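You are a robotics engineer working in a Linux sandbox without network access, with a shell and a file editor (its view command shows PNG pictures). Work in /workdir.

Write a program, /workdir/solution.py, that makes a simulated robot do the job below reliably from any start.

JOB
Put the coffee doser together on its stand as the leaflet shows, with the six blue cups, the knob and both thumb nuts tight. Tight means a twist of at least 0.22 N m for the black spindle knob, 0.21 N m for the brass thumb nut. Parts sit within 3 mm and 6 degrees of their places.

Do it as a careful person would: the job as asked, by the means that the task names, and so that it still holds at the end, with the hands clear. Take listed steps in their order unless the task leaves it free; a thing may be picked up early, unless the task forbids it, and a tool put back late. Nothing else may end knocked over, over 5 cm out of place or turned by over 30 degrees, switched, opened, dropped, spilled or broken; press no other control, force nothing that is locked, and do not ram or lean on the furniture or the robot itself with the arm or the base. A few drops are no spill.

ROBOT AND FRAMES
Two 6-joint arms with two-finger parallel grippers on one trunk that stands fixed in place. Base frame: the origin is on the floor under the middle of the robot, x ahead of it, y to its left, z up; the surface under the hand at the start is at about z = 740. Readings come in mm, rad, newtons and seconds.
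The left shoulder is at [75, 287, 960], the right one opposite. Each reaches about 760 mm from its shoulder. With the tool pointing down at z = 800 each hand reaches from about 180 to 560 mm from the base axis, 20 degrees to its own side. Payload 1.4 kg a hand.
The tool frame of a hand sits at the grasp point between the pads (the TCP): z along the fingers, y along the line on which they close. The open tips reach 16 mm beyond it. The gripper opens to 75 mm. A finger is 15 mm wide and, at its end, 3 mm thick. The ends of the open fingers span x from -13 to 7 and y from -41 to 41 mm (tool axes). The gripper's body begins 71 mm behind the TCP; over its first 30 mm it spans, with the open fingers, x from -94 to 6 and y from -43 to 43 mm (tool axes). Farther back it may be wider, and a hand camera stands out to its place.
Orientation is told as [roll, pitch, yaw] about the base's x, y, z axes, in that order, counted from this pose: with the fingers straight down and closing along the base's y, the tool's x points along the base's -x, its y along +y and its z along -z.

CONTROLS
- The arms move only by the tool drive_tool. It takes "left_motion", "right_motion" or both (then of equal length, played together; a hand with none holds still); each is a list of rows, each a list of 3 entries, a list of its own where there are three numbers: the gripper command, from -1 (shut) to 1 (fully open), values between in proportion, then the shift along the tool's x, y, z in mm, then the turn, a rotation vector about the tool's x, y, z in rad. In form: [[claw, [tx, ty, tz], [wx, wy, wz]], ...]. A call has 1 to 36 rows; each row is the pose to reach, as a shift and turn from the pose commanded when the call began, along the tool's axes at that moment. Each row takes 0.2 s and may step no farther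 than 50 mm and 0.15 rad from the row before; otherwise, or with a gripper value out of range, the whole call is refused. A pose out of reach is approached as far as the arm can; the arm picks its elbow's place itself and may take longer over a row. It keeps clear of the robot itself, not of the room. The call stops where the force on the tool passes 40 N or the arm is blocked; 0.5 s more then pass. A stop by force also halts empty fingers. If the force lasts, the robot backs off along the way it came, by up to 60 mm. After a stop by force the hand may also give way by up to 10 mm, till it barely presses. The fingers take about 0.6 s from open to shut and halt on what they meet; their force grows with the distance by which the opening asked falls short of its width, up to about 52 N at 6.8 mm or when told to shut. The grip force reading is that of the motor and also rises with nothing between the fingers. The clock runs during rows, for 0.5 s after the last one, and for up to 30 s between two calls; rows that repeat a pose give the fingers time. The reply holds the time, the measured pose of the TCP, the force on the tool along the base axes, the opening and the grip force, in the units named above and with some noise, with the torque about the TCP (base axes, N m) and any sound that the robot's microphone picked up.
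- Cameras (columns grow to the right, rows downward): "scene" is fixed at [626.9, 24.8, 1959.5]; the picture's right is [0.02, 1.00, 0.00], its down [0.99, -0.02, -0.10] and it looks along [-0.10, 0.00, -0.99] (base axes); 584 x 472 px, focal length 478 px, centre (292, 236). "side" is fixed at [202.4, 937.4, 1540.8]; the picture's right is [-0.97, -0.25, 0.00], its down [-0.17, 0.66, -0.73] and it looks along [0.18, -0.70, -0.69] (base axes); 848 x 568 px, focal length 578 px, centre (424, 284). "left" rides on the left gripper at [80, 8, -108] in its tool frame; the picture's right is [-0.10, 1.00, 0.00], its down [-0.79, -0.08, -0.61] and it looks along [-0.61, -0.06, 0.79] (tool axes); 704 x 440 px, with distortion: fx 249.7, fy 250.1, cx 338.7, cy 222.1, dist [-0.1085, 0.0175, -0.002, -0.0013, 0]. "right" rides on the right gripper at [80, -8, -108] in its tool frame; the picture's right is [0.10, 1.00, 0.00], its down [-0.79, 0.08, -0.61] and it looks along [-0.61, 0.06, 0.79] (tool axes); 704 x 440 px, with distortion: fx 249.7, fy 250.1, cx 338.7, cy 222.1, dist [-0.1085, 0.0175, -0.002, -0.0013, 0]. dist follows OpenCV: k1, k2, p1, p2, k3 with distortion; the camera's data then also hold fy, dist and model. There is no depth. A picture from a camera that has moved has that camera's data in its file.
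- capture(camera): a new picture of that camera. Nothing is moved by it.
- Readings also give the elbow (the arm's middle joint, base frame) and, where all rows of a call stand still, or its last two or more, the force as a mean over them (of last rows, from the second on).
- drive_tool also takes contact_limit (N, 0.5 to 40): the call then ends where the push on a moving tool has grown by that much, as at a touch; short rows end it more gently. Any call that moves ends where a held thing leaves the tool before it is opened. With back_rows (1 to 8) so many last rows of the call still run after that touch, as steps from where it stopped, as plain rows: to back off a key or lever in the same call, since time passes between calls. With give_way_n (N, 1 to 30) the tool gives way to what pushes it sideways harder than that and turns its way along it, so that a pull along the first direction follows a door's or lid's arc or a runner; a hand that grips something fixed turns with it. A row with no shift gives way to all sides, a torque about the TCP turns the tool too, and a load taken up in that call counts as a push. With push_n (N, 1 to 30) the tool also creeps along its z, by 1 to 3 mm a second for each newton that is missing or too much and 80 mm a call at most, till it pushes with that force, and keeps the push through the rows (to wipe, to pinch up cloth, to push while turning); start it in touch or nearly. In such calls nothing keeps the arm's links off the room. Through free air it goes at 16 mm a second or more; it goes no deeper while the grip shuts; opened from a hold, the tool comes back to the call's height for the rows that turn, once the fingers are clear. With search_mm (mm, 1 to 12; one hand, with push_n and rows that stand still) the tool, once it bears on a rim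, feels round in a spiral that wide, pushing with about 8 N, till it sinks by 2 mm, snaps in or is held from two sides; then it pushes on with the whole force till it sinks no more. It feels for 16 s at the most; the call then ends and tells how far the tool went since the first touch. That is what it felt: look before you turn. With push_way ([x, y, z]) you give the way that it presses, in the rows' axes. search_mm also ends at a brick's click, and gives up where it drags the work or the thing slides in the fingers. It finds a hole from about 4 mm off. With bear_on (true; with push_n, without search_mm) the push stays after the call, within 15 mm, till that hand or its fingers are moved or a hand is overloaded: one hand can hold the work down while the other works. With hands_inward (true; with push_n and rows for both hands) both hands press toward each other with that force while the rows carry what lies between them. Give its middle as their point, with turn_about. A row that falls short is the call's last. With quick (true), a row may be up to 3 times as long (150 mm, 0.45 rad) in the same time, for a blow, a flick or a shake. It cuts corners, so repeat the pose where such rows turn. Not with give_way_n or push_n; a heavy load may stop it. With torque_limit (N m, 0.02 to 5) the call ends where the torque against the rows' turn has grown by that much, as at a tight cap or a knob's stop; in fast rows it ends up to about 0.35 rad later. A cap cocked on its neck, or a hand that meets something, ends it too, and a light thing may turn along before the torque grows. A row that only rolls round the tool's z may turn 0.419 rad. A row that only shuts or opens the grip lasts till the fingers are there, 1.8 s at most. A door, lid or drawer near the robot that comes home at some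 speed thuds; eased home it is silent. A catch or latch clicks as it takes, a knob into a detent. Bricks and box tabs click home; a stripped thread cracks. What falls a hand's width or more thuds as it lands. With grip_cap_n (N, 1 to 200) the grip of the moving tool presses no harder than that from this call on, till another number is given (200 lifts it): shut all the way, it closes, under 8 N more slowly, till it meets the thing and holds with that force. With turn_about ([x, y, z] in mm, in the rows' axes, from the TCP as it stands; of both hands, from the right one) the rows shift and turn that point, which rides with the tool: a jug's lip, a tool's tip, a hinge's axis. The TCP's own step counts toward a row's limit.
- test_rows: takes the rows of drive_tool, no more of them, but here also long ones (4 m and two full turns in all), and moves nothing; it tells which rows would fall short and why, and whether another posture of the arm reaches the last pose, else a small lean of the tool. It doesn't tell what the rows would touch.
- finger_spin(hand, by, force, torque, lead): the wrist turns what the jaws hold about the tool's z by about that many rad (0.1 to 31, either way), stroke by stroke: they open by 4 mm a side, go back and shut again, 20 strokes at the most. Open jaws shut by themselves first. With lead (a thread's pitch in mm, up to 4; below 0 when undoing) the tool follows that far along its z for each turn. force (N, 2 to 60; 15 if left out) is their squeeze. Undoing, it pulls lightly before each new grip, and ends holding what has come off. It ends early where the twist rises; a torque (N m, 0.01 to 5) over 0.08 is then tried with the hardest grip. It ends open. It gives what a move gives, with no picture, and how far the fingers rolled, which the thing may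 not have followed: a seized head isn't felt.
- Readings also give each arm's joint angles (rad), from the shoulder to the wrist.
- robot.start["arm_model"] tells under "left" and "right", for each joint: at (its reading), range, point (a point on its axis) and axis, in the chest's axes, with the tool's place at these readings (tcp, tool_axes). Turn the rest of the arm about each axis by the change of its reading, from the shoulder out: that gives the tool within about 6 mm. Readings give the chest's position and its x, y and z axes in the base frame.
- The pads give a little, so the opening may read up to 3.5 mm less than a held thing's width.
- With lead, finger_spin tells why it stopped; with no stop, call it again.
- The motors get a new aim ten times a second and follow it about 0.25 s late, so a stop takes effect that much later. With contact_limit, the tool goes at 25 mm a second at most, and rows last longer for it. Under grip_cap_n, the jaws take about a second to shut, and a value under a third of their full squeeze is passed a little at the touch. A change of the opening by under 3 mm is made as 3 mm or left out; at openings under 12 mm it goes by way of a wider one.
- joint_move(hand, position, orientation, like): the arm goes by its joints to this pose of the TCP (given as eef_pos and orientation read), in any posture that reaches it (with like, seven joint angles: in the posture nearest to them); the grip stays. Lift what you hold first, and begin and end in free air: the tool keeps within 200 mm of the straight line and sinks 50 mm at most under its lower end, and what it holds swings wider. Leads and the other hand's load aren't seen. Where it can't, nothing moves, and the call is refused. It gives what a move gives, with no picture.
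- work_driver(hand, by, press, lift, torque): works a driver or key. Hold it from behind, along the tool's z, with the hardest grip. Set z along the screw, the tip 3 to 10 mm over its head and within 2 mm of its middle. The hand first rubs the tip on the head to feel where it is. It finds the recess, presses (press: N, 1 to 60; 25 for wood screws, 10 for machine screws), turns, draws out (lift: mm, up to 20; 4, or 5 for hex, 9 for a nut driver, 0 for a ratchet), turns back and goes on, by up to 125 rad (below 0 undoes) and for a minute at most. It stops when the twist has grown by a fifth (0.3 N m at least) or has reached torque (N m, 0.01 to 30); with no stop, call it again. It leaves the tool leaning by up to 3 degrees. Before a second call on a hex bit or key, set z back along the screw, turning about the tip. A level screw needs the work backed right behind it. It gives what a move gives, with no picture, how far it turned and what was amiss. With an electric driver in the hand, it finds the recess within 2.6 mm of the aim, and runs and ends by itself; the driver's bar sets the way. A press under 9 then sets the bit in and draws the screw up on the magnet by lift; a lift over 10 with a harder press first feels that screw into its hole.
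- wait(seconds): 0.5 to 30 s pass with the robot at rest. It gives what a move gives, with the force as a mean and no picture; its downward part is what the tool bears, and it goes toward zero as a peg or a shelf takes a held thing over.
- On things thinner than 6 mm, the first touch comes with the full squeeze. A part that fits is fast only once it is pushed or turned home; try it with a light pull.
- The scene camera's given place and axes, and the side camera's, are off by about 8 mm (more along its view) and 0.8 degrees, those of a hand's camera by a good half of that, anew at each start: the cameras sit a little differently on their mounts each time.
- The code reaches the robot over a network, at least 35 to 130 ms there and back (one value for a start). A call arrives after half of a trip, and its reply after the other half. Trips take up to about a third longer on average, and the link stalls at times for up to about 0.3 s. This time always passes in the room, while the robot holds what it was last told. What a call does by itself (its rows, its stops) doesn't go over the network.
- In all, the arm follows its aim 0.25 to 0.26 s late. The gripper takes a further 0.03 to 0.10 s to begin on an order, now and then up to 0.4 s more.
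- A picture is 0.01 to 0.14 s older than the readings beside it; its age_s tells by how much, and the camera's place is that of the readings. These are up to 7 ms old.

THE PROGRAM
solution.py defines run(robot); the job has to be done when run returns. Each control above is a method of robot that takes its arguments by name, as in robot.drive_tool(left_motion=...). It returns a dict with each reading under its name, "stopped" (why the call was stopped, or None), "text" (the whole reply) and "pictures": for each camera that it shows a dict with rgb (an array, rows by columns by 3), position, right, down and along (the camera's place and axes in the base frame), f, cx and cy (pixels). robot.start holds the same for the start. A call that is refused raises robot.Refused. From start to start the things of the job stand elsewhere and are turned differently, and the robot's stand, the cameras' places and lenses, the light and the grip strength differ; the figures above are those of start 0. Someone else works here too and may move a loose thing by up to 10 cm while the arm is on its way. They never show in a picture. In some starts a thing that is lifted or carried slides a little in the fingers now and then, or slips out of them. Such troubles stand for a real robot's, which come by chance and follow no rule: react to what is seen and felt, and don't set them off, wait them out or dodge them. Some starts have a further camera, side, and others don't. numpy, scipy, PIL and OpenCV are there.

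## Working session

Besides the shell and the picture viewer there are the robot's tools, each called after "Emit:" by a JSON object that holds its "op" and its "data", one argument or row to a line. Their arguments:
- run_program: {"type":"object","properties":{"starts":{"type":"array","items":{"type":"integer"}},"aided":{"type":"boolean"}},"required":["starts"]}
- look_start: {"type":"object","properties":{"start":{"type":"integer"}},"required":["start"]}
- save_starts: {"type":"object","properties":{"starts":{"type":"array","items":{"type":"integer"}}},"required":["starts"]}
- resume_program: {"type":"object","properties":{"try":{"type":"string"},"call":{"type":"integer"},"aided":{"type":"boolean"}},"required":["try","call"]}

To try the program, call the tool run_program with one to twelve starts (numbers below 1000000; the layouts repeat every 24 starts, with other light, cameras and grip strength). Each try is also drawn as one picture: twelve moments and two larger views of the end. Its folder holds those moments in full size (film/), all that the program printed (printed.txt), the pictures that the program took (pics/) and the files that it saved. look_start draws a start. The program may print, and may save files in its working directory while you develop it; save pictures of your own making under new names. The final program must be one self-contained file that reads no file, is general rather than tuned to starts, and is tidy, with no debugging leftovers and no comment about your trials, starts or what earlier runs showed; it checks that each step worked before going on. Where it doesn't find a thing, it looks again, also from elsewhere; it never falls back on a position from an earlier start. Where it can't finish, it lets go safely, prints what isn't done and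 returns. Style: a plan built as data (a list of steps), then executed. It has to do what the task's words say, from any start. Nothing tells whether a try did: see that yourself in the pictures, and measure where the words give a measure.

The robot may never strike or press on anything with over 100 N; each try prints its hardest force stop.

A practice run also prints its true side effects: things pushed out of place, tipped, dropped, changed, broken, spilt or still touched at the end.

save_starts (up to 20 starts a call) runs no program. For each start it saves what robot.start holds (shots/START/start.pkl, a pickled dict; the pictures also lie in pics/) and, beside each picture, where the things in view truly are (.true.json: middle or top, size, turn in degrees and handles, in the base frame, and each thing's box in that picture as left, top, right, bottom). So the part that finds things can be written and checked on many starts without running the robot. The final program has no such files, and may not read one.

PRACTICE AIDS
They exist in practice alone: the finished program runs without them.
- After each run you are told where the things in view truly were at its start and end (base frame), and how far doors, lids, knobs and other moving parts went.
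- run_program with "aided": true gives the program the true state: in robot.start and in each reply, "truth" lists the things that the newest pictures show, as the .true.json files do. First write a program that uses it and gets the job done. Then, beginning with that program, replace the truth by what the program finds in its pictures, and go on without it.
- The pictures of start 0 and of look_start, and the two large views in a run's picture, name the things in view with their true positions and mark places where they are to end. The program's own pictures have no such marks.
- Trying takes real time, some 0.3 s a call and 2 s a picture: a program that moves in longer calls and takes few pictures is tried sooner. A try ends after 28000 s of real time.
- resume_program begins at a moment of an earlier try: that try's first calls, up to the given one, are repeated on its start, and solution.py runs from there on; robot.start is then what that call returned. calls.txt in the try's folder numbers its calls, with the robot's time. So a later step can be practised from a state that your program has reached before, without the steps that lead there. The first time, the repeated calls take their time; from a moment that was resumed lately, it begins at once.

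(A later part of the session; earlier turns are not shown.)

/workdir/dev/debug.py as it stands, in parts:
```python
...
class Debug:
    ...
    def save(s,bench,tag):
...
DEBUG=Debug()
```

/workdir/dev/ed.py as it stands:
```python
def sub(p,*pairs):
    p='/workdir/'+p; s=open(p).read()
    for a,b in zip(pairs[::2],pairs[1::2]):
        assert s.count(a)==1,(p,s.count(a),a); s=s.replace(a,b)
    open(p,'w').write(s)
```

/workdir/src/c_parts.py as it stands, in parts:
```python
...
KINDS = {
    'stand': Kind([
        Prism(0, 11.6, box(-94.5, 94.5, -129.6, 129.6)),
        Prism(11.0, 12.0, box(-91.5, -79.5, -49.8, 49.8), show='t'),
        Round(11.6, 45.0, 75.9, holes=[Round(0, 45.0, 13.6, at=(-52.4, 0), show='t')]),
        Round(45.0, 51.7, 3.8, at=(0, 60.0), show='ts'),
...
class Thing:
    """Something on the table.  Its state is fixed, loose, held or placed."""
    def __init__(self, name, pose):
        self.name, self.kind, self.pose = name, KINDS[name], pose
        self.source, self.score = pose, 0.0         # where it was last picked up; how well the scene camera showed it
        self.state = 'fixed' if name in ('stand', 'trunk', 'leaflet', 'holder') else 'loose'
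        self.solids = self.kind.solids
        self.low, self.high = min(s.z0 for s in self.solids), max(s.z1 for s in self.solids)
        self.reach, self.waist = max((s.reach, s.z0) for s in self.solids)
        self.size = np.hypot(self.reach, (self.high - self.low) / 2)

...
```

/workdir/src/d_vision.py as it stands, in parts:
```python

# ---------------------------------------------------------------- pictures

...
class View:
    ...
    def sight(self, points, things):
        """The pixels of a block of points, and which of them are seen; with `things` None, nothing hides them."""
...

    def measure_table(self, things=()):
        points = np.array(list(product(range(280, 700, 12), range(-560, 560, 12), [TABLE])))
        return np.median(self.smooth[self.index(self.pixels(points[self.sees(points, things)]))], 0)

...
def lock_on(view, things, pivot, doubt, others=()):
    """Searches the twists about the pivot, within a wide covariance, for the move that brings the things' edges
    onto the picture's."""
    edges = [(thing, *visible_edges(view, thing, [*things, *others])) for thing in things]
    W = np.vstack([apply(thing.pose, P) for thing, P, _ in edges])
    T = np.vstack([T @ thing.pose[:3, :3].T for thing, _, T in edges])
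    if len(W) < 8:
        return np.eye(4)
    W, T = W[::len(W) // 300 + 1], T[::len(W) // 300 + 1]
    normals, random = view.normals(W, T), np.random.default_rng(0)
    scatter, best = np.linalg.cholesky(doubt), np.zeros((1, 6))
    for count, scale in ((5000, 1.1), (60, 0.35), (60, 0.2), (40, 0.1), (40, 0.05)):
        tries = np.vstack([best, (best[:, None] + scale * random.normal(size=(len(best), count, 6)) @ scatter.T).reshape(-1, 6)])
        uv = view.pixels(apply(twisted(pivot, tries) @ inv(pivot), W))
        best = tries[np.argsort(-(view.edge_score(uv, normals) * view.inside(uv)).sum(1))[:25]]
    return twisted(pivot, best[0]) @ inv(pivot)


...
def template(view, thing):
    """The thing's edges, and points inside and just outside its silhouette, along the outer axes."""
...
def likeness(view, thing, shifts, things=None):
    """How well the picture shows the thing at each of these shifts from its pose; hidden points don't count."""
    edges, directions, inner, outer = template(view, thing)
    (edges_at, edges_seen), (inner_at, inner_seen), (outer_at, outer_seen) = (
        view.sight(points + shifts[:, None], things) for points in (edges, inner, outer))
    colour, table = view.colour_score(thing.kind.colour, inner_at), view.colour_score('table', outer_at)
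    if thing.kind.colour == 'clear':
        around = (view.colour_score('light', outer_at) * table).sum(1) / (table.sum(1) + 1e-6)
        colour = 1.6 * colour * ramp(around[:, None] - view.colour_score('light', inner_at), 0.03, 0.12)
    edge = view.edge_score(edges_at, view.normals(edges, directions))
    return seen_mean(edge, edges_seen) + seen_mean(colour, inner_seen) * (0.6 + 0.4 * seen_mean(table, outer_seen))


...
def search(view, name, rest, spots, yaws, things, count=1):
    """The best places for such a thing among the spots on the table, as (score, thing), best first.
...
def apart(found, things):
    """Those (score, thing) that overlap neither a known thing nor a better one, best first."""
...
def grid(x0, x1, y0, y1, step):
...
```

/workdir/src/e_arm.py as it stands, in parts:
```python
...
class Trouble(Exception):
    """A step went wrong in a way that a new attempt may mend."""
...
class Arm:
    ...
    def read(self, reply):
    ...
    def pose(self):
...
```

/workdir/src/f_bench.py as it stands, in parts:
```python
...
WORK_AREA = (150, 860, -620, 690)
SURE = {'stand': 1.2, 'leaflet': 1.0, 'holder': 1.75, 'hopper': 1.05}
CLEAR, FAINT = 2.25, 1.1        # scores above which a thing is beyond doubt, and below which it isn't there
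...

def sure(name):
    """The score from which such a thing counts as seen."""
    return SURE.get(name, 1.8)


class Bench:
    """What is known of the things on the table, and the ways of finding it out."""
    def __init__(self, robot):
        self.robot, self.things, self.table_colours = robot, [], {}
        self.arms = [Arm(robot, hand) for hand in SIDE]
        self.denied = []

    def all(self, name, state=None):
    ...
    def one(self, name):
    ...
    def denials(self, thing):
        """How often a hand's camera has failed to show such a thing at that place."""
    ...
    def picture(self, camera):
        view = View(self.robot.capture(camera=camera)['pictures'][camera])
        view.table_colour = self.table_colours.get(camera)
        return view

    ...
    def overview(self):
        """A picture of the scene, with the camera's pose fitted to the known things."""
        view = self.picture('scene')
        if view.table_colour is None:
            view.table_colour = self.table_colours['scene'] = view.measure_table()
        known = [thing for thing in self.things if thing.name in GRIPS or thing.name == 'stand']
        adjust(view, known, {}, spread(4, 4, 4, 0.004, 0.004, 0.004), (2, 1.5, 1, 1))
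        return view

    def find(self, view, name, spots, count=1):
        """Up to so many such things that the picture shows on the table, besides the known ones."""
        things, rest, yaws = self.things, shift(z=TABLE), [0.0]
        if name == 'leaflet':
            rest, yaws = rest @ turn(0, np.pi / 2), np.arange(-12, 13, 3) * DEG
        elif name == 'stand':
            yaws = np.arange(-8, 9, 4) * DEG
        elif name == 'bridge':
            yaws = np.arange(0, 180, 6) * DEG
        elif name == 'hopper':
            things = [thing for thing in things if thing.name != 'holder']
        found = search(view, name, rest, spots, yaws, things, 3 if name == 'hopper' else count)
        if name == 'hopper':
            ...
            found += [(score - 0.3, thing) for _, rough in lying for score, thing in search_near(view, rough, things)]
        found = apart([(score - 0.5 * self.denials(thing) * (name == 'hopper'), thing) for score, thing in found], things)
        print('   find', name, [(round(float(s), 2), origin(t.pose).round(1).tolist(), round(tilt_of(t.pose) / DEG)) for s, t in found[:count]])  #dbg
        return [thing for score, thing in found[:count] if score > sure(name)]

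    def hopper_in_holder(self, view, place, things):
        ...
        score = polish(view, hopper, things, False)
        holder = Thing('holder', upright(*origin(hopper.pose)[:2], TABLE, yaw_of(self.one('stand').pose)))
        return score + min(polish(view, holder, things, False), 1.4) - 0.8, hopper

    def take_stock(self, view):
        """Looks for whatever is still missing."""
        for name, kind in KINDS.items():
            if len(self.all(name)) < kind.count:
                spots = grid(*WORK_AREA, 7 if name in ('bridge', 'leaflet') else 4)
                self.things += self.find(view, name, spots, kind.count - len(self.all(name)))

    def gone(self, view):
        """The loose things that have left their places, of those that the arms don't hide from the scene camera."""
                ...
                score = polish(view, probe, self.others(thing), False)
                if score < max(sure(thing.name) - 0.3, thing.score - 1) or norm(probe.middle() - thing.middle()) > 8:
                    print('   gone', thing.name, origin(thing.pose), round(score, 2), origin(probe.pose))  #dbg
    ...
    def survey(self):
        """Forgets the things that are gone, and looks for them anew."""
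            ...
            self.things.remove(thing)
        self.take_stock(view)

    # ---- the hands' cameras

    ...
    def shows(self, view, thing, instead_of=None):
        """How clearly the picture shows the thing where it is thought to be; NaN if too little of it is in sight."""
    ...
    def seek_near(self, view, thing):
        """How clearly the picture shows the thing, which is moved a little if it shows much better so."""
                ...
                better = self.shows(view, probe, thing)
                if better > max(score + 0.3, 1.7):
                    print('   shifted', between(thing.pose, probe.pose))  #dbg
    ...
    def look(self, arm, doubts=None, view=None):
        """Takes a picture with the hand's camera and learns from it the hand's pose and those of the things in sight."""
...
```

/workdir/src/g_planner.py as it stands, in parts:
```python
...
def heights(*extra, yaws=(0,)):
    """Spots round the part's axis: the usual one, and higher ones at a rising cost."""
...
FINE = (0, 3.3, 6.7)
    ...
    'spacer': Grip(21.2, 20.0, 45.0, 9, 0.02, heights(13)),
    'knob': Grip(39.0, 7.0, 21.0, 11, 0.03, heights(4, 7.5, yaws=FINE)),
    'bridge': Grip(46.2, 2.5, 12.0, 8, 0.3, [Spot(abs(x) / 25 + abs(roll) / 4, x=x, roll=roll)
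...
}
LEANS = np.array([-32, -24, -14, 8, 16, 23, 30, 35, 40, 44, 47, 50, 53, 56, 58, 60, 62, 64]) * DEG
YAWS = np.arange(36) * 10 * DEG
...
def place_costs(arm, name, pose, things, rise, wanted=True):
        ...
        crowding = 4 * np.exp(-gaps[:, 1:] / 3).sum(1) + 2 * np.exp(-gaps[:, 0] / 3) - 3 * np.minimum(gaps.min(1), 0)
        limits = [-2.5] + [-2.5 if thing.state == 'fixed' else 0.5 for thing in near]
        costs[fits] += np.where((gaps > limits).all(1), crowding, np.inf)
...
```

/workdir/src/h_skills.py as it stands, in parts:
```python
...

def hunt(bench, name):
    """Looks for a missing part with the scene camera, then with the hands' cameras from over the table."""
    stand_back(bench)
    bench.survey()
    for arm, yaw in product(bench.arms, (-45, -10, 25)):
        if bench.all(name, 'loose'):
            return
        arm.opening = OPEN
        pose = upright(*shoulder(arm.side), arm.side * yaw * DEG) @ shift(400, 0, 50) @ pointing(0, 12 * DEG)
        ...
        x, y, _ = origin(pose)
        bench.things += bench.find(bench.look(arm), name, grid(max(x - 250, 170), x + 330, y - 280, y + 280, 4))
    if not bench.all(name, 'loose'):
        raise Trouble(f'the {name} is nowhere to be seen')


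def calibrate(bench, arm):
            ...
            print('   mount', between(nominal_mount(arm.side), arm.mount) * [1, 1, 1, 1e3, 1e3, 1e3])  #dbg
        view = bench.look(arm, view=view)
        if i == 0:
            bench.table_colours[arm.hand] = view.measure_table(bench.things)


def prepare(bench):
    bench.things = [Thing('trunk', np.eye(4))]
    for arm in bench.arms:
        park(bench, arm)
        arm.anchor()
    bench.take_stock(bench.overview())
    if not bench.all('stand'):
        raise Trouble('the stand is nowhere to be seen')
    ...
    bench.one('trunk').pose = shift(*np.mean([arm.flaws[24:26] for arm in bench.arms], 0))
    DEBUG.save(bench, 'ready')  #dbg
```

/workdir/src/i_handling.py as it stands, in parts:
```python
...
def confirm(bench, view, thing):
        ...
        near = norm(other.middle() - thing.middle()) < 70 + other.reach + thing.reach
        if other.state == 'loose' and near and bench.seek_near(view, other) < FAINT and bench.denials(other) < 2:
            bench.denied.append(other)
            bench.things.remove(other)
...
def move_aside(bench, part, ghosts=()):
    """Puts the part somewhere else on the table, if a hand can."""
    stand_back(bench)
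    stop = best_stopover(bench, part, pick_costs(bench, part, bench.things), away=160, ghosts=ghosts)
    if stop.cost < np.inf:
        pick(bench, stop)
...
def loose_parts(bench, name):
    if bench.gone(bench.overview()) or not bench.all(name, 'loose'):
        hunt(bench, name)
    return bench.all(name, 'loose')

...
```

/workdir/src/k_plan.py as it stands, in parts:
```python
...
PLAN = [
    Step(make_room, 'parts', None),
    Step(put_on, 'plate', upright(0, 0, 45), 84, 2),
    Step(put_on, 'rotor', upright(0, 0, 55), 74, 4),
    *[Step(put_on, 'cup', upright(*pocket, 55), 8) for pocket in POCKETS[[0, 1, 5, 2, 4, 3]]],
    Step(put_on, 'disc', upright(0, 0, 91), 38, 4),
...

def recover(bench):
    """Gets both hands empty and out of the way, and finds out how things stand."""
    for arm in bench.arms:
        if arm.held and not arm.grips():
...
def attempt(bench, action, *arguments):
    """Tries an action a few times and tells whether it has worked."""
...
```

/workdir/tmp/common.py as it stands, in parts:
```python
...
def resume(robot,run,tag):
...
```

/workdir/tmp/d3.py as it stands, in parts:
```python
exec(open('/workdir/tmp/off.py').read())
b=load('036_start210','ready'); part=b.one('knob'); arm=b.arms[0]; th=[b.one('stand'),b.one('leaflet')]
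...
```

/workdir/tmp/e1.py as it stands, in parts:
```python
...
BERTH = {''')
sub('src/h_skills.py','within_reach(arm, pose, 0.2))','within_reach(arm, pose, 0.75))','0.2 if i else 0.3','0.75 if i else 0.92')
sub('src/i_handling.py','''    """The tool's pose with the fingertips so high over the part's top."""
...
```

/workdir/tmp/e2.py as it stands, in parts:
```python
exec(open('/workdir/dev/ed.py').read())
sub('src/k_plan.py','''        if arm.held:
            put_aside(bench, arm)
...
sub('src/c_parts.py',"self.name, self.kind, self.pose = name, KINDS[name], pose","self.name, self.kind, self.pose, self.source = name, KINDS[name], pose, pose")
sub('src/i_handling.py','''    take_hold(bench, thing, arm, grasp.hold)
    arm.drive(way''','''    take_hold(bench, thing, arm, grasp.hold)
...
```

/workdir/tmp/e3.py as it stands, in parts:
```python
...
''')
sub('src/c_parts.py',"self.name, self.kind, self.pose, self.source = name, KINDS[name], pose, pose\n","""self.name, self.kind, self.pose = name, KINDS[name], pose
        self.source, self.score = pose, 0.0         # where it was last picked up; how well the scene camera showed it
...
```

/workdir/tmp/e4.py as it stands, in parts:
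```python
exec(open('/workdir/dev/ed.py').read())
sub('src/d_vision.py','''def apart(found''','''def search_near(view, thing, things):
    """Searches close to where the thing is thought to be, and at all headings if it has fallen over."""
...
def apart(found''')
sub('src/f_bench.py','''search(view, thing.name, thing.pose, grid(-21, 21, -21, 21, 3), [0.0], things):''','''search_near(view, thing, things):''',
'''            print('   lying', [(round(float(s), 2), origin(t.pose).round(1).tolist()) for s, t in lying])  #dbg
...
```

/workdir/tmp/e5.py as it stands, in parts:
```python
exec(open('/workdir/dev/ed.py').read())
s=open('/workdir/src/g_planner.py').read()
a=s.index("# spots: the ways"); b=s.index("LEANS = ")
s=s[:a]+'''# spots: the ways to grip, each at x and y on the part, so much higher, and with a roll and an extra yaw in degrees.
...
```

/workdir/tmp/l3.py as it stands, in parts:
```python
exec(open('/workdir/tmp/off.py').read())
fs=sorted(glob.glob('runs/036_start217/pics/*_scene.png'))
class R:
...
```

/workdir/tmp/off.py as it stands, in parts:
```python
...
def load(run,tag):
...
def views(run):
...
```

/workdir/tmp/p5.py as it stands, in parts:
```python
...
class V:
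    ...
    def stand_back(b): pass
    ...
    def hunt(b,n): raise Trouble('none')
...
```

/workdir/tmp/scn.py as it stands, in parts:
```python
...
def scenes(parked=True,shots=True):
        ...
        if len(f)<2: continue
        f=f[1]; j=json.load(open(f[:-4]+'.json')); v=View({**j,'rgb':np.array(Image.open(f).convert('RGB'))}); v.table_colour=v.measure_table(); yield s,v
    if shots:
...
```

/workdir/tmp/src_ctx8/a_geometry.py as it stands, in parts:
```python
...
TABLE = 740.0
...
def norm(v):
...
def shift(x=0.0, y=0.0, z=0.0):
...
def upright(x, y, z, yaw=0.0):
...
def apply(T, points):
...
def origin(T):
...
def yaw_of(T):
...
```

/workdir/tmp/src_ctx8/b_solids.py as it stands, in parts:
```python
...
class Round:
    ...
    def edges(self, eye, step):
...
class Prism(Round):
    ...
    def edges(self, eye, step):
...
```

```bash
cd /workdir; cat > tmp/e6.py <<'EOF'
exec(open('/workdir/dev/ed.py').read())
sub('src/g_planner.py','47, 50, 53, 56, 58, 60,','47, 50, 52, 53.5, 55, 56.5, 58, 60,','heights(4, 7.5, yaws=FINE)','heights(4, 9, yaws=FINE)','[-2.5] + [-2.5 if','[-2.5] + [-4 if')
sub('src/d_vision.py','''    edges, directions, inner, outer = template(view, thing)
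    (edges_at, edges_seen), (inner_at, inner_seen), (outer_at, outer_seen) = (
        view.sight(points + shifts[:, None], things) for points in (edges, inner, outer))
''','''    edges, directions, inner, outer = template(view, thing)
    (edges_at, edges_seen), (inner_at, inner_seen), (outer_at, outer_seen) = (
        view.sight(points + shifts[:, None], things) for points in (edges, inner, outer))
    if thing.kind.colour == 'clear' and view.mount is None:       # what shows through it doesn't count either
        rays = edges - origin(view.pose)
        edges_seen = view.sight(edges + rays * (TABLE - edges[:, 2:]) / rays[:, 2:] + shifts[:, None], things)[1]
''')
EOF
cat > tmp/h5.py <<'EOF'
exec(open('/workdir/tmp/off.py').read())
import io,contextlib
runs=sorted(glob.glob('runs/028_*')+glob.glob('runs/036_*'))
for d in runs[int(sys.argv[1])::2]:
    run=d.split('/')[1]
    fs=sorted(glob.glob(d+'/pics/*_scene.png'))
    class R:
        def capture(s,camera):
            j=json.load(open(s.f[:-4]+'.json')); return {'pictures':{'scene':{**j,'rgb':np.array(Image.open(s.f).convert('RGB'))}}}
    b=load(run,'ready'); b.robot=R(); h=b.one('hopper'); b.things=[t for t in b.things if t.name!='hopper']
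    b.robot.f=fs[1]; v=b.overview(); o=io.StringIO()
    with contextlib.redirect_stdout(o): b.find(v,'hopper',grid(*WORK_AREA,4),3)
    print(run,origin(h.pose).round(),o.getvalue().strip(),flush=True)
EOF
(python3 tmp/h5.py 0 > tmp/o1.txt & python3 tmp/h5.py 1 > tmp/o2.txt; wait); cat tmp/o1.txt tmp/o2.txt | sort; python3 tmp/e6.py; echo; (python3 tmp/h5.py 0 > tmp/o1.txt & python3 tmp/h5.py 1 > tmp/o2.txt; wait); cat tmp/o1.txt tmp/o2.txt | sort
```

```text
028_start194 [ 693. -222.  740.] find hopper [(2.7, [693.9, -221.2, 740.0], 0), (1.15, [688.3, -197.6, 740.0], 0), (1.1, [691.9, -241.1, 740.0], 0)]
028_start195 [ 620. -195.  740.] find hopper [(2.26, [620.5, -195.7, 740.0], 0), (1.04, [213.6, 7.5, 752.5], 67), (1.0, [489.1, -395.0, 752.5], 67)]
028_start196 [578. -72. 746.] find hopper [(1.87, [575.9, -71.5, 746.0], 0), (1.21, [327.0, -136.0, 740.0], 0), (0.99, [331.3, 38.4, 740.0], 0)]
028_start197 [ 592. -301.  746.] find hopper [(1.54, [590.6, -297.3, 746.0], 0), (0.99, [438.0, -335.9, 752.5], 67), (0.98, [452.3, -263.3, 740.0], 0)]
028_start198 [ 660. -254.  740.] find hopper [(2.41, [655.8, -254.0, 740.0], 0), (1.31, [633.9, -239.5, 740.0], 0), (1.22, [208.3, 59.9, 740.0], 0)]
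028_start201 [ 526. -194.  746.] find hopper [(2.27, [524.7, -193.1, 746.0], 0), (1.18, [225.5, -40.9, 740.0], 0), (1.13, [314.6, 198.9, 740.0], 0)]
028_start202 [ 447. -334.  740.] find hopper [(2.49, [447.7, -329.9, 740.0], 0), (1.19, [504.3, -153.9, 740.0], 0), (1.19, [392.4, -49.5, 740.0], 0)]
028_start204 [ 613. -311.  746.] find hopper [(1.97, [612.9, -307.9, 746.0], 0), (1.16, [358.4, 247.8, 740.0], 0), (1.11, [376.6, 198.6, 740.0], 0)]
028_start206 [ 433. -278.  740.] find hopper [(2.79, [433.2, -279.3, 740.0], 0), (1.26, [398.5, 17.0, 740.0], 0), (1.15, [376.7, 17.2, 740.0], 0)]
028_start211 [529.  15. 740.] find hopper [(1.96, [526.0, 15.2, 740.0], 0), (1.44, [310.9, 41.0, 752.5], 67), (1.31, [359.5, -129.4, 740.0], 0)]
028_start212 [667.  67. 740.] find hopper [(2.36, [667.4, 67.5, 740.0], 0), (1.13, [282.6, -250.4, 740.0], 0), (1.06, [614.2, -348.7, 740.0], 0)]
028_start214 [ 630. -133.  746.] find hopper [(1.86, [626.1, -130.6, 746.0], 0), (1.13, [551.7, -69.8, 740.0], 0), (1.13, [571.9, -1.4, 740.0], 0)]
036_start202 [ 447. -334.  740.] find hopper [(2.49, [447.6, -329.9, 740.0], 0), (1.21, [392.3, -49.4, 740.0], 0), (1.19, [504.4, -153.9, 740.0], 0)]
036_start210 [ 636. -236.  746.] find hopper [(1.67, [632.9, -233.2, 746.0], 0), (0.97, [580.9, 301.3, 746.0], 0), (0.96, [363.2, -290.0, 740.0], 0)]
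036_start211 [529.  16. 740.] find hopper [(1.96, [526.1, 15.2, 740.0], 0), (1.45, [310.9, 40.9, 752.5], 67), (1.05, [476.6, -188.4, 746.0], 0)]
036_start212 [667.  67. 740.] find hopper [(2.36, [667.4, 67.5, 740.0], 0), (1.13, [282.6, -250.4, 740.0], 0), (1.08, [614.3, -348.6, 740.0], 0)]
036_start216 [ 662. -115.  740.] find hopper [(1.95, [662.5, -115.9, 740.0], 0), (1.32, [428.1, -74.5, 740.0], 0), (1.0, [402.2, -76.0, 740.0], 0)]
036_start217 [449. -30. 740.] find hopper [(1.2, [499.5, -29.6, 740.0], 0), (1.17, [449.4, -30.2, 740.0], 0), (1.03, [407.1, 15.8, 740.0], 0)]

028_start194 [ 693. -222.  740.] find hopper [(2.7, [693.9, -221.2, 740.0], 0), (1.19, [311.7, 268.7, 740.0], 0), (1.15, [688.3, -197.6, 740.0], 0)]
028_start195 [ 620. -195.  740.] find hopper [(2.26, [620.5, -195.7, 740.0], 0), (1.07, [451.0, 390.7, 746.0], 0), (0.91, [489.1, -395.0, 752.5], 67)]
028_start196 [578. -72. 746.] find hopper [(1.87, [575.9, -71.5, 746.0], 0), (1.06, [327.0, -136.0, 740.0], 0), (0.85, [633.6, -239.6, 752.5], 67)]
028_start197 [ 592. -301.  746.] find hopper [(1.54, [590.6, -297.3, 746.0], 0), (1.08, [453.8, -141.2, 740.0], 0), (1.0, [438.0, -335.9, 752.5], 67)]
028_start198 [ 660. -254.  740.] find hopper [(2.41, [655.8, -254.0, 740.0], 0), (1.31, [633.9, -239.5, 740.0], 0), (1.22, [208.3, 59.9, 740.0], 0)]
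028_start201 [ 526. -194.  746.] find hopper [(2.27, [524.7, -193.1, 746.0], 0), (1.24, [314.6, 198.9, 740.0], 0), (1.22, [282.3, 237.8, 740.0], 0)]
028_start202 [ 447. -334.  740.] find hopper [(2.49, [447.7, -329.9, 740.0], 0), (1.33, [334.9, 212.1, 752.5], 67), (1.17, [568.8, -281.7, 746.0], 0)]
028_start204 [ 613. -311.  746.] find hopper [(1.97, [612.9, -307.9, 746.0], 0), (1.25, [358.4, 247.8, 740.0], 0), (1.18, [728.5, -234.0, 752.5], 67)]
028_start206 [ 433. -278.  740.] find hopper [(2.79, [433.2, -279.3, 740.0], 0), (1.06, [376.7, 17.2, 740.0], 0), (1.02, [286.1, -46.0, 740.0], 0)]
028_start211 [529.  15. 740.] find hopper [(1.86, [526.0, 15.2, 740.0], 0), (1.3, [275.3, 22.2, 740.0], 0), (1.26, [362.8, -85.1, 740.0], 0)]
028_start212 [667.  67. 740.] find hopper [(2.35, [667.4, 67.5, 740.0], 0), (1.06, [614.2, -348.7, 740.0], 0), (1.04, [503.1, 328.2, 746.0], 0)]
028_start214 [ 630. -133.  746.] find hopper [(1.86, [626.1, -130.6, 746.0], 0), (0.99, [571.9, -1.4, 740.0], 0), (0.88, [381.3, 514.1, 752.5], 67)]
036_start202 [ 447. -334.  740.] find hopper [(2.49, [447.6, -329.9, 740.0], 0), (1.18, [568.8, -281.8, 746.0], 0), (1.12, [555.3, -155.5, 740.0], 0)]
036_start210 [ 636. -236.  746.] find hopper [(1.67, [632.9, -233.2, 746.0], 0), (1.05, [843.7, -313.4, 752.5], 67), (0.96, [363.2, -290.0, 740.0], 0)]
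036_start211 [529.  16. 740.] find hopper [(1.85, [526.1, 15.2, 740.0], 0), (1.3, [275.3, 22.2, 740.0], 0), (1.26, [362.7, -85.1, 740.0], 0)]
036_start212 [667.  67. 740.] find hopper [(2.35, [667.4, 67.5, 740.0], 0), (1.08, [614.3, -348.6, 740.0], 0), (1.02, [282.6, -250.4, 740.0], 0)]
036_start216 [ 662. -115.  740.] find hopper [(1.92, [662.5, -115.9, 740.0], 0), (1.23, [428.1, -74.5, 740.0], 0), (1.05, [453.2, 51.8, 746.0], 0)]
036_start217 [449. -30. 740.] find hopper [(1.13, [449.4, -30.2, 740.0], 0), (1.06, [499.5, -29.6, 740.0], 0), (1.01, [570.0, -152.6, 746.0], 0)]
```

```bash
cd /workdir; python3 - <<'EOF'
exec(open('/workdir/dev/ed.py').read())
sub('src/d_vision.py','''    if thing.kind.colour == 'clear' and view.mount is None:       # what shows through it doesn't count either
        rays = edges - origin(view.pose)
        edges_seen = view.sight(edges + rays * (TABLE - edges[:, 2:]) / rays[:, 2:] + shifts[:, None], things)[1]
''','')
EOF
cat > tmp/h6.py <<'EOF'
exec(open('/workdir/tmp/off.py').read())
import io,contextlib
for run in sys.argv[1:]:
    b=load(run,'s17'); true=origin(b.one('hopper').pose) if '217' not in run else np.array([629,57,740.]); print(run,true)
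    for i,(v,th) in enumerate(views(run)):
        if i>=14: break
        if i not in (0,1,3,6,7,8,10,13): continue
        b.things=[t for t in th if t.name!='hopper']; t0=time.time()
        things=[t for t in b.things if t.name!='holder']
        c=origin(v.pose); sp=grid(max(c[0]-200,170),c[0]+400,c[1]-330,c[1]+330,4)
        with contextlib.redirect_stdout(io.StringIO()):
            f=[r for z in (0,6) for r in search(v,'hopper',shift(z=TABLE+z),sp,[0.0],things,2)]
            p=Thing('hopper',shift(*true)); s0=b.seek_near(v,p)
            out=[('%.2f/%.2f%s'%(s,b.shows(v,t),'*'*int(norm(origin(t.pose)-true)<14))) for s,t in f]
        print('  ',i,'dist %.0f'%norm(c-true),'true %.2f'%s0,out,'%.0fs'%(time.time()-t0),flush=True)
EOF
(python3 tmp/h6.py 036_start217 028_start197 > tmp/o1.txt & python3 tmp/h6.py 036_start216 036_start211 > tmp/o2.txt; wait); cat tmp/o1.txt tmp/o2.txt
```

```text
036_start217 [629.  57. 740.]
   0 dist 490 true 2.83 ['1.29/2.83*', '0.87/1.40', '0.96/1.49', '0.75/1.58'] 1s
   1 dist 444 true 2.51 ['1.29/2.77*', '0.76/1.57', '1.18/2.67*', '0.74/1.31'] 1s
   3 dist 344 true 2.80 ['1.19/2.81*', '0.94/1.32', '0.88/2.15*', '0.88/1.16'] 1s
   6 dist 307 true 2.79 ['0.98/1.45', '0.95/1.62', '0.86/1.27', '0.85/1.57'] 1s
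   7 dist 459 true 2.93 ['1.30/2.96*', '0.87/1.46', '1.17/2.71*', '0.90/1.59'] 1s
   8 dist 420 true 2.51 ['1.55/3.13*', '1.00/1.60', '1.43/2.76*', '1.03/1.51'] 1s
   10 dist 394 true 2.76 ['1.32/3.18*', '0.73/1.43', '0.99/2.59*', '0.73/1.46'] 1s
   13 dist 331 true 2.86 ['1.31/2.86*', '0.68/1.79', '0.97/2.20*', '0.87/1.77'] 1s
028_start197 [ 599.3  -300.47  746.  ]
   0 dist 457 true 2.46 ['1.74/3.70*', '1.28/2.33', '1.76/3.69*', '1.21/2.25'] 1s
   1 dist 507 true 4.03 ['1.02/1.86', '0.88/1.59', '1.07/1.96', '0.96/1.75'] 1s
   3 dist 279 true nan ['0.75/2.09', '0.73/1.33', '0.86/2.27', '0.67/1.21'] 1s
   6 dist 350 true nan ['0.79/1.28', '0.52/1.45', '0.65/1.65', '0.52/1.54'] 1s
   7 dist 641 true nan ['0.75/1.52', '0.64/2.06', '0.71/1.47', '0.71/1.40'] 1s
   8 dist 579 true 3.27 ['0.73/1.38', '0.60/1.48', '0.54/1.80', '0.46/1.21'] 1s
   10 dist 448 true 3.58 ['1.90/3.66*', '0.91/1.69', '1.84/3.57*', '0.88/1.68'] 1s
   13 dist 453 true 3.67 ['0.98/1.55', '0.91/1.48', '0.93/1.44', '0.88/1.43'] 1s
036_start216 [ 661.95 -113.45  740.  ]
   0 dist 504 true 2.17 ['0.94/1.86', '0.83/1.45', '0.91/1.89', '0.85/1.54'] 1s
   1 dist 525 true 2.72 ['0.95/1.57', '0.86/1.14', '1.08/2.52*', '0.82/1.34'] 1s
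   3 dist 322 true nan ['0.67/1.39', '0.57/1.00', '0.66/1.34', '0.62/1.64'] 1s
   6 dist 369 true nan ['0.56/1.42', '0.52/1.40', '0.63/1.20', '0.61/1.51'] 1s
   7 dist 556 true 2.66 ['1.50/2.83*', '1.06/1.67', '1.37/2.67*', '0.97/1.58'] 1s
   8 dist 587 true 3.42 ['0.84/1.42', '0.69/1.51', '0.72/1.34', '0.72/1.57'] 1s
   10 dist 446 true 2.28 ['1.16/2.46*', '0.84/1.26', '1.07/2.18*', '0.69/1.16'] 1s
   13 dist 457 true 3.17 ['1.69/3.26*', '1.15/1.82', '1.45/2.63*', '1.12/1.98'] 1s
036_start211 [525.73  15.19 740.  ]
   0 dist 435 true 2.46 ['1.24/2.83*', '0.91/1.45', '1.22/2.62*', '0.93/2.13'] 1s
   1 dist 421 true 2.44 ['1.22/2.78*', '0.91/1.69', '1.07/2.30*', '0.75/1.85'] 1s
   3 dist 302 true 2.56 ['1.11/2.54*', '0.75/1.13', '0.76/1.71*', '0.75/1.16'] 1s
   6 dist 286 true 2.53 ['0.97/2.92*', '0.48/0.96', '0.50/1.95*', '0.46/1.14'] 1s
   7 dist 436 true 2.41 ['1.04/1.42', '0.97/1.57', '1.08/2.33', '1.01/1.46'] 1s
   8 dist 427 true 3.32 ['1.86/3.52*', '0.97/1.65', '1.63/3.10*', '0.97/1.72'] 1s
   10 dist 407 true 2.58 ['1.09/2.80*', '0.75/1.66', '0.96/2.45*', '0.70/1.22'] 1s
   13 dist 340 true 2.68 ['1.00/2.68*', '0.80/1.46', '0.81/1.82', '0.71/1.34'] 1s
```

```bash
cd /workdir; cat > tmp/e7.py <<'EOF'
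exec(open('/workdir/dev/ed.py').read())
sub('src/f_bench.py',"'hopper': 1.05}","'hopper': 1.5}",
'''def sure(name):
    """The score from which such a thing counts as seen."""
    return SURE.get(name, 1.8)


''','',
'''SURE = {'stand': 1.2, 'leaflet': 1.0, 'holder': 1.75, 'hopper': 1.5}
CLEAR, FAINT = 2.25, 1.1        # scores above which a thing is beyond doubt, and below which it isn't there
''','''SURE = {'stand': 1.2, 'leaflet': 1.0, 'holder': 1.75, 'hopper': 1.5}     # scores from which these count as seen
CLEAR, FAINT = 2.35, 1.1        # scores above which a thing is beyond doubt, and below which it isn't there
''',
'''        found = apart([(score - 0.5 * self.denials(thing) * (name == 'hopper'), thing) for score, thing in found], things)
''','''        needed = SURE.get(name, 1.8)
        if view.mount is not None:
            found, needed = [(np.nan_to_num(self.shows(view, thing)), thing) for _, thing in found], CLEAR
        found = apart([(score - 0.3 * self.denials(thing), thing) for score, thing in found], things)
''','if score > sure(name)]','if score > needed]',
'''    def take_stock(self, view):
        """Looks for whatever is still missing."""
        for name, kind in KINDS.items():
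            if len(self.all(name)) < kind.count:
                spots = grid(*WORK_AREA, 7 if name in ('bridge', 'leaflet') else 4)
                self.things += self.find(view, name, spots, kind.count - len(self.all(name)))
''','''    def missing(self):
        """How many things of each kind have yet to be found."""
        return {name: kind.count - len(self.all(name)) for name, kind in KINDS.items() if kind.count > len(self.all(name))}

    def take_stock(self, view, area=WORK_AREA):
        for name, count in self.missing().items():
            self.things += self.find(view, name, grid(*area, 7 if name in ('bridge', 'leaflet') else 4), count)
''','score < max(sure(thing.name) - 0.3, thing.score - 1) or','score < 0.6 * thing.score - 0.1 or',
'''        self.take_stock(view)
''','''        self.take_stock(view)
        self.gone(view)         # notes how well each thing shows
''')
sub('src/c_parts.py',"self.source, self.score = pose, 0.0   ","self.source, self.score = pose, -1.0  ")
sub('src/h_skills.py','''def hunt(bench, name):
    """Looks for a missing part with the scene camera, then with the hands' cameras from over the table."""
    stand_back(bench)
    bench.survey()
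    for arm, yaw in product(bench.arms, (-45, -10, 25)):
        if bench.all(name, 'loose'):
            return
''','''def hunt(bench):
    """Looks for what is missing with the scene camera, then with the hands' cameras from over the table."""
    stand_back(bench)
    bench.survey()
    for arm, yaw in product(bench.arms[::-1], (-15, -50, 20)):
        if set(bench.missing()) <= {'leaflet', 'holder'}:
            return
''','''        bench.things += bench.find(bench.look(arm), name, grid(max(x - 250, 170), x + 330, y - 280, y + 280, 4))
    if not bench.all(name, 'loose'):
        raise Trouble(f'the {name} is nowhere to be seen')
''','''        bench.take_stock(bench.look(arm), (max(x - 250, 170), x + 380, y - 300, y + 300))
''','''    DEBUG.save(bench, 'ready')''','''    hunt(bench)
    DEBUG.save(bench, 'ready')''')
sub('src/i_handling.py','''        hunt(bench, name)
''','''        hunt(bench)
    if not bench.all(name, 'loose'):
        raise Trouble(f'the {name} is nowhere to be seen')
''')
sub('src/k_plan.py','''    stand_back(bench)
    bench.survey()
''','''    stand_back(bench)
''','''                recover(bench)
''','''                recover(bench)
                hunt(bench)
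''','''"""Gets both hands empty and out of the way, and finds out how things stand."""''','''"""Gets both hands empty and out of the way."""''')
EOF
python3 tmp/e7.py; grep -n "sure(" src/*.py; sed -i 's/def hunt(b,n): raise Trouble(.none.)/def hunt(b): pass/' tmp/p5.py; python3 tmp/d1.py 036_start210 ready knob | head -5
```

```text
src/j_screwing.py:47:    def measure(self):
src/j_screwing.py:93:                self.measure()
src/j_screwing.py:101:        self.measure()
[706.85  79.2  740.  ] [573.31  55.4  740.  ] [777.14  19.1  740.  ]
left 149 0.35080355288302617
lean 55 spot 3 yaw 330 margin 0.090 q [ 0.29  1.45  0.57  0.26  1.39 -0.12] true q3 0.84 [('stand', -3.1)]
lean 54 spot 4 yaw 330 margin 0.007 q [ 0.3   1.5   0.43  0.37  1.45 -0.08] true q3 0.79 [('stand', -3.7)]
lean 55 spot 4 yaw 330 margin 0.112 q [ 0.3   1.43  0.61  0.24  1.45 -0.08] true q3 0.86 [('stand', -4.4)]
```

```bash
cd /workdir; cat > tmp/e8.py <<'EOF'
exec(open('/workdir/dev/ed.py').read())
sub('src/f_bench.py',"self.robot, self.things, self.table_colours = robot, [], {}","self.robot, self.things, self.table_colours = robot, [Thing('trunk', np.eye(4))], {}",
"""upright(*origin(hopper.pose)[:2], TABLE, yaw_of(self.one('stand').pose)))""","""shift(*origin(hopper.pose)[:2], TABLE))""",
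'''        view.table_colour = self.table_colours.get(camera)
''','''        if camera not in self.table_colours:
            self.table_colours[camera] = view.measure_table(self.things)
        view.table_colour = self.table_colours[camera]
''','''        if view.table_colour is None:
            view.table_colour = self.table_colours['scene'] = view.measure_table()
''','')
sub('src/d_vision.py','''    W = np.vstack([apply(thing.pose, P) for thing, P, _ in edges])
    T = np.vstack([T @ thing.pose[:3, :3].T for thing, _, T in edges])
    if len(W) < 8:
        return np.eye(4)
''','''    if sum(len(P) for _, P, _ in edges) < 8:
        return np.eye(4)
    W = np.vstack([apply(thing.pose, P) for thing, P, _ in edges])
    T = np.vstack([T @ thing.pose[:3, :3].T for thing, _, T in edges])
''','def measure_table(self, things=()):','def measure_table(self, things):')
sub('src/h_skills.py','''    bench.things = [Thing('trunk', np.eye(4))]
''','','''    bench.take_stock(bench.overview())
''','''    bench.survey()
''','''        view = bench.look(arm, view=view)
        if i == 0:
            bench.table_colours[arm.hand] = view.measure_table(bench.things)
''','''        view = bench.look(arm, view=view)
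        if i == 0:
            bench.table_colours[arm.hand] = view.measure_table(bench.things)
''')
EOF
python3 tmp/e8.py; sed -i 's/v.measure_table();/v.measure_table(());/g' tmp/scn.py; grep "== state" runs/028_start202/log.txt | tail -2; cat > tmp/t3.py <<'EOF'
exec(open('/workdir/tmp/common.py').read())
def run(robot):
    bench=resume(robot,'028_start202','s17')
    for step in PLAN[-2:]:
        print(attempt(bench,step.action,step))
    attempt(bench,recover)
EOF
python3 dev/build.py dev/debug.py tmp/t3.py
```

```text
== state s16 call 497 t 1167.9
== state s17 call 575 t 1486.6
```

Emit:
{"op": "resume_program", "data": {
  "try": "028_start202",
  "call": 575,
  "aided": true
}}

```text
start 202: the program ran to its end; ended at 1595 s after 54 calls; force stops 0; side effects: none; picture: runs/037_start202/film.png
truly, at the start (base frame, mm): white wear plate middle [578.0, 257.0, 751.0], turned -77.0 degrees; cup rotor middle [373.0, 220.0, 758.0], turned -78.0 degrees; blue dosing cup middle [465.0, -458.0, 762.0], turned -150.0 degrees; blue dosing cup middle [366.0, -211.0, 762.0], turned -1.0 degrees; blue dosing cup middle [387.0, -25.0, 762.0], turned 138.0 degrees; blue dosing cup middle [297.0, -418.0, 762.0], turned -18.0 degrees; blue dosing cup middle [374.0, -422.0, 762.0], turned -27.0 degrees; blue dosing cup middle [292.0, -84.0, 762.0], turned -16.0 degrees; gold top disc middle [515.0, 399.0, 752.0], turned -87.0 degrees; black spacer middle [331.0, -28.0, 762.0], turned -19.0 degrees; black spacer middle [380.0, -87.0, 762.0], turned -112.0 degrees; hopper bridge middle [529.0, -178.0, 746.0], turned -6.0 degrees; clear hopper middle [458.0, -334.0, 782.0], turned 95.0 degrees; hopper lid middle [672.0, -411.0, 755.0],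 turned 162.0 degrees; black spindle knob middle [392.0, 65.0, 751.0], turned 32.0 degrees; brass thumb nut middle [324.0, 81.0, 747.0], turned 110.0 degrees
truly, at the end (base frame, mm): white wear plate middle [518.0, 5.0, 796.0], turned -90.0 degrees; cup rotor middle [518.0, 5.0, 813.0], turned -90.0 degrees; blue dosing cup middle [544.0, -40.0, 817.0], turned -91.0 degrees; blue dosing cup middle [492.0, -40.0, 817.0], turned 9.0 degrees; blue dosing cup middle [544.0, 50.0, 817.0], turned 127.0 degrees; blue dosing cup middle [466.0, 5.0, 817.0], turned 73.0 degrees; blue dosing cup middle [492.0, 50.0, 817.0], turned 23.0 degrees; blue dosing cup middle [570.0, 5.0, 817.0], turned 36.0 degrees; gold top disc middle [518.0, 5.0, 843.0], turned -150.0 degrees; black spacer middle [570.0, 102.0, 821.0], turned 1.0 degrees; black spacer middle [570.0, -92.0, 821.0], turned -122.0 degrees; hopper bridge middle [570.0, 5.0, 849.0], turned 90.0 degrees; clear hopper middle [571.0, 5.0, 883.0], turned 175.0 degrees; hopper lid middle [571.0, 6.0, 934.0], turned -158.0 degrees; black spindle knob middle [518.0, 5.0, 866.0], turned -11.0 degrees; brass thumb nut middle [570.0, 102.0, 862.0], turned 95.0 degrees
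 rot0.76 bri0.70 cup0.81 cup0.72 kno0.75 spa0.86 cup0.81 hop0.22
   shows hopper 0.99 0.2
   shows hopper 1.26 0.19
Trouble: the hopper is not where it was
   find hopper [(1.75, [428.2, -263.7, 752.5], 67)]
** pick hopper [ 428.2 -263.7  752.5] right cost 1.5 lean 40 yaw -61 -> 20 [  8.6 -38.4  82.4] to [560.5   8.2 842. ] tilt 67 -> 0 t 1509
   look#587 r d [ 0.4  0.8 -1.5] [-2.4 -8.4  0.8] sta0.75 hop0.69
   look#589 r d [-0.4  0.7 -1.3] [-2.1 -3.   1.9] sta0.70 red0.77 spa0.86 hop0.71
   settle [ 0.9  0.2  1.5  4.2  0.8 -2.5]
   gap 4.2 52.5
   look#591 r d [ 0.4  0.4 -1. ] [ 1.6 -1.5 -1.5] sta0.72 red0.79 spa0.86 hop0.69
   hold [  0.5   1.1  -0.2 -19.2  -6.3   7.1]
   look#595 r d [0.5 0.3 0.2] [-1.1  1.9 -0.2] sta0.69 dis0.74 bri0.73 cup0.54 cup0.61 cup0.78 cup0.82 kno0.43 nut0.75 hop0.73
   look#597 r d [-0.   0.2 -0.5] [-1.5  0.7  1.4] sta0.61 dis0.77 bri0.73 cup0.65 cup0.73 cup0.82 kno0.46 nut0.73 hop0.73
   slid [ 0.5  0.2 -0.   1.6  2.9 -0.1]
   at 0 [-0.4  0.9 11.4 -2.5  0.1  2.5] [0. 0.] [4.0, 2.7, 0.3] 3.8
   at 0 [-0.2 -0.5  5.3 -1.1  3.4 -2.4] [0. 0.] [3.9, 1.2, -0.5] 3.8
   at 0 [ 0.8  0.4 -1.5  1.4 -0.7 -1.6] [0. 0.] [1.5, 0.2, -0.6] 3.8
   look#604 r d [ 0.1 -0.6  0.3] [ 1.4 -2.1 -1.5] sta0.60 dis0.78 bri0.63 cup0.73 cup0.53 cup0.86 kno0.44 nut0.74 hop0.71
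   end [  0.1  -0.3  -1.3 -10.7  11.7  -0. ] 3.5614295519224832 [([570.0, 5.0, 849.0], 90.0, 0), ([571.0, 5.0, 883.0], 175.0, 0), ([672.0, -411.0, 755.0], 162.0, 0)]
True
** pick lid [ 659.7 -406.7  740. ] right cost 1.6 lean 44 yaw -10 -> 30 [-5.2  0.9 29. ] to [560.5   8.2 919. ] tilt 0 -> 0 t 1550
   look#607 r d [-0.1  0.2  0.3] [ 0.8 -1.2  0.5] lid0.76
   look#609 r d [-0.1 -0.   0.4] [ 0.8  2.  -0.1] lid0.72
   settle [ 0.8  0.1  2.1  0.4  6.1 -3.7]
   gap 22.7 53.5
   look#614 r d [0. 0. 0.] [0. 0. 0.] lid0.72
   hold [-0.8  0.1 -2.   3.2 -1.8  3.7]
   look#617 r d [ 0.2  0.1 -0.5] [-2.4  3.3 -1. ] dis0.79 bri0.63 lid0.72 cup0.77 cup0.54 cup0.87 kno0.50 nut0.76 hop0.71
   look#619 r d [ 0.2  0.4 -0.3] [ 1.  -0.1  1. ] sta0.59 dis0.78 bri0.63 lid0.72 cup0.72 cup0.58 cup0.84 kno0.47 nut0.74 hop0.72
   slid [-0.   0.   0.  -1.6 -1.9  0. ]
   at 0 [-0.1  0.2  2.1 -3.   0.2 -0. ] [0. 0.] [3.5, 2.9, 0.7] 22.7
   at 0 [ 0.8  0.2 -1.1  0.3 -2.7 -0.1] [0. 0.] [3.8, 2.7, 0.6] 22.7
   look#625 r d [-0.1  0.   0.7] [ 2.9 -0.1  0.1] dis0.72 bri0.64 lid0.76 cup0.73 cup0.39 kno0.60 nut0.74 hop0.74
   end [ 0.   0.2 -0.7 -0.1  5.2  0. ] 4.41423553133688 [([571.0, 6.0, 934.0], -158.0, 0)]
True
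```

```bash
cd /workdir; python3 - <<'EOF'
exec(open('/workdir/dev/ed.py').read())
sub('src/i_handling.py','''        if other.state == 'loose' and near and bench.seek_near(view, other) < FAINT and bench.denials(other) < 2:
''','''        needed = FAIR if other is thing else FAINT
        if other.state == 'loose' and near and bench.seek_near(view, other) < needed and bench.denials(other) < 2:
''')
sub('src/f_bench.py','''CLEAR, FAINT = 2.35, 1.1        # scores above which a thing is beyond doubt, and below which it isn't there
''','''CLEAR, FAIR, FAINT = 2.35, 1.6, 1.1                                      # scores for how well a thing shows
''','max(score + 0.3, 1.7)','max(score + 0.3, FAIR)')
EOF
python3 dev/build.py dev/debug.py tmp/full.py
```

```text
(no output)
```

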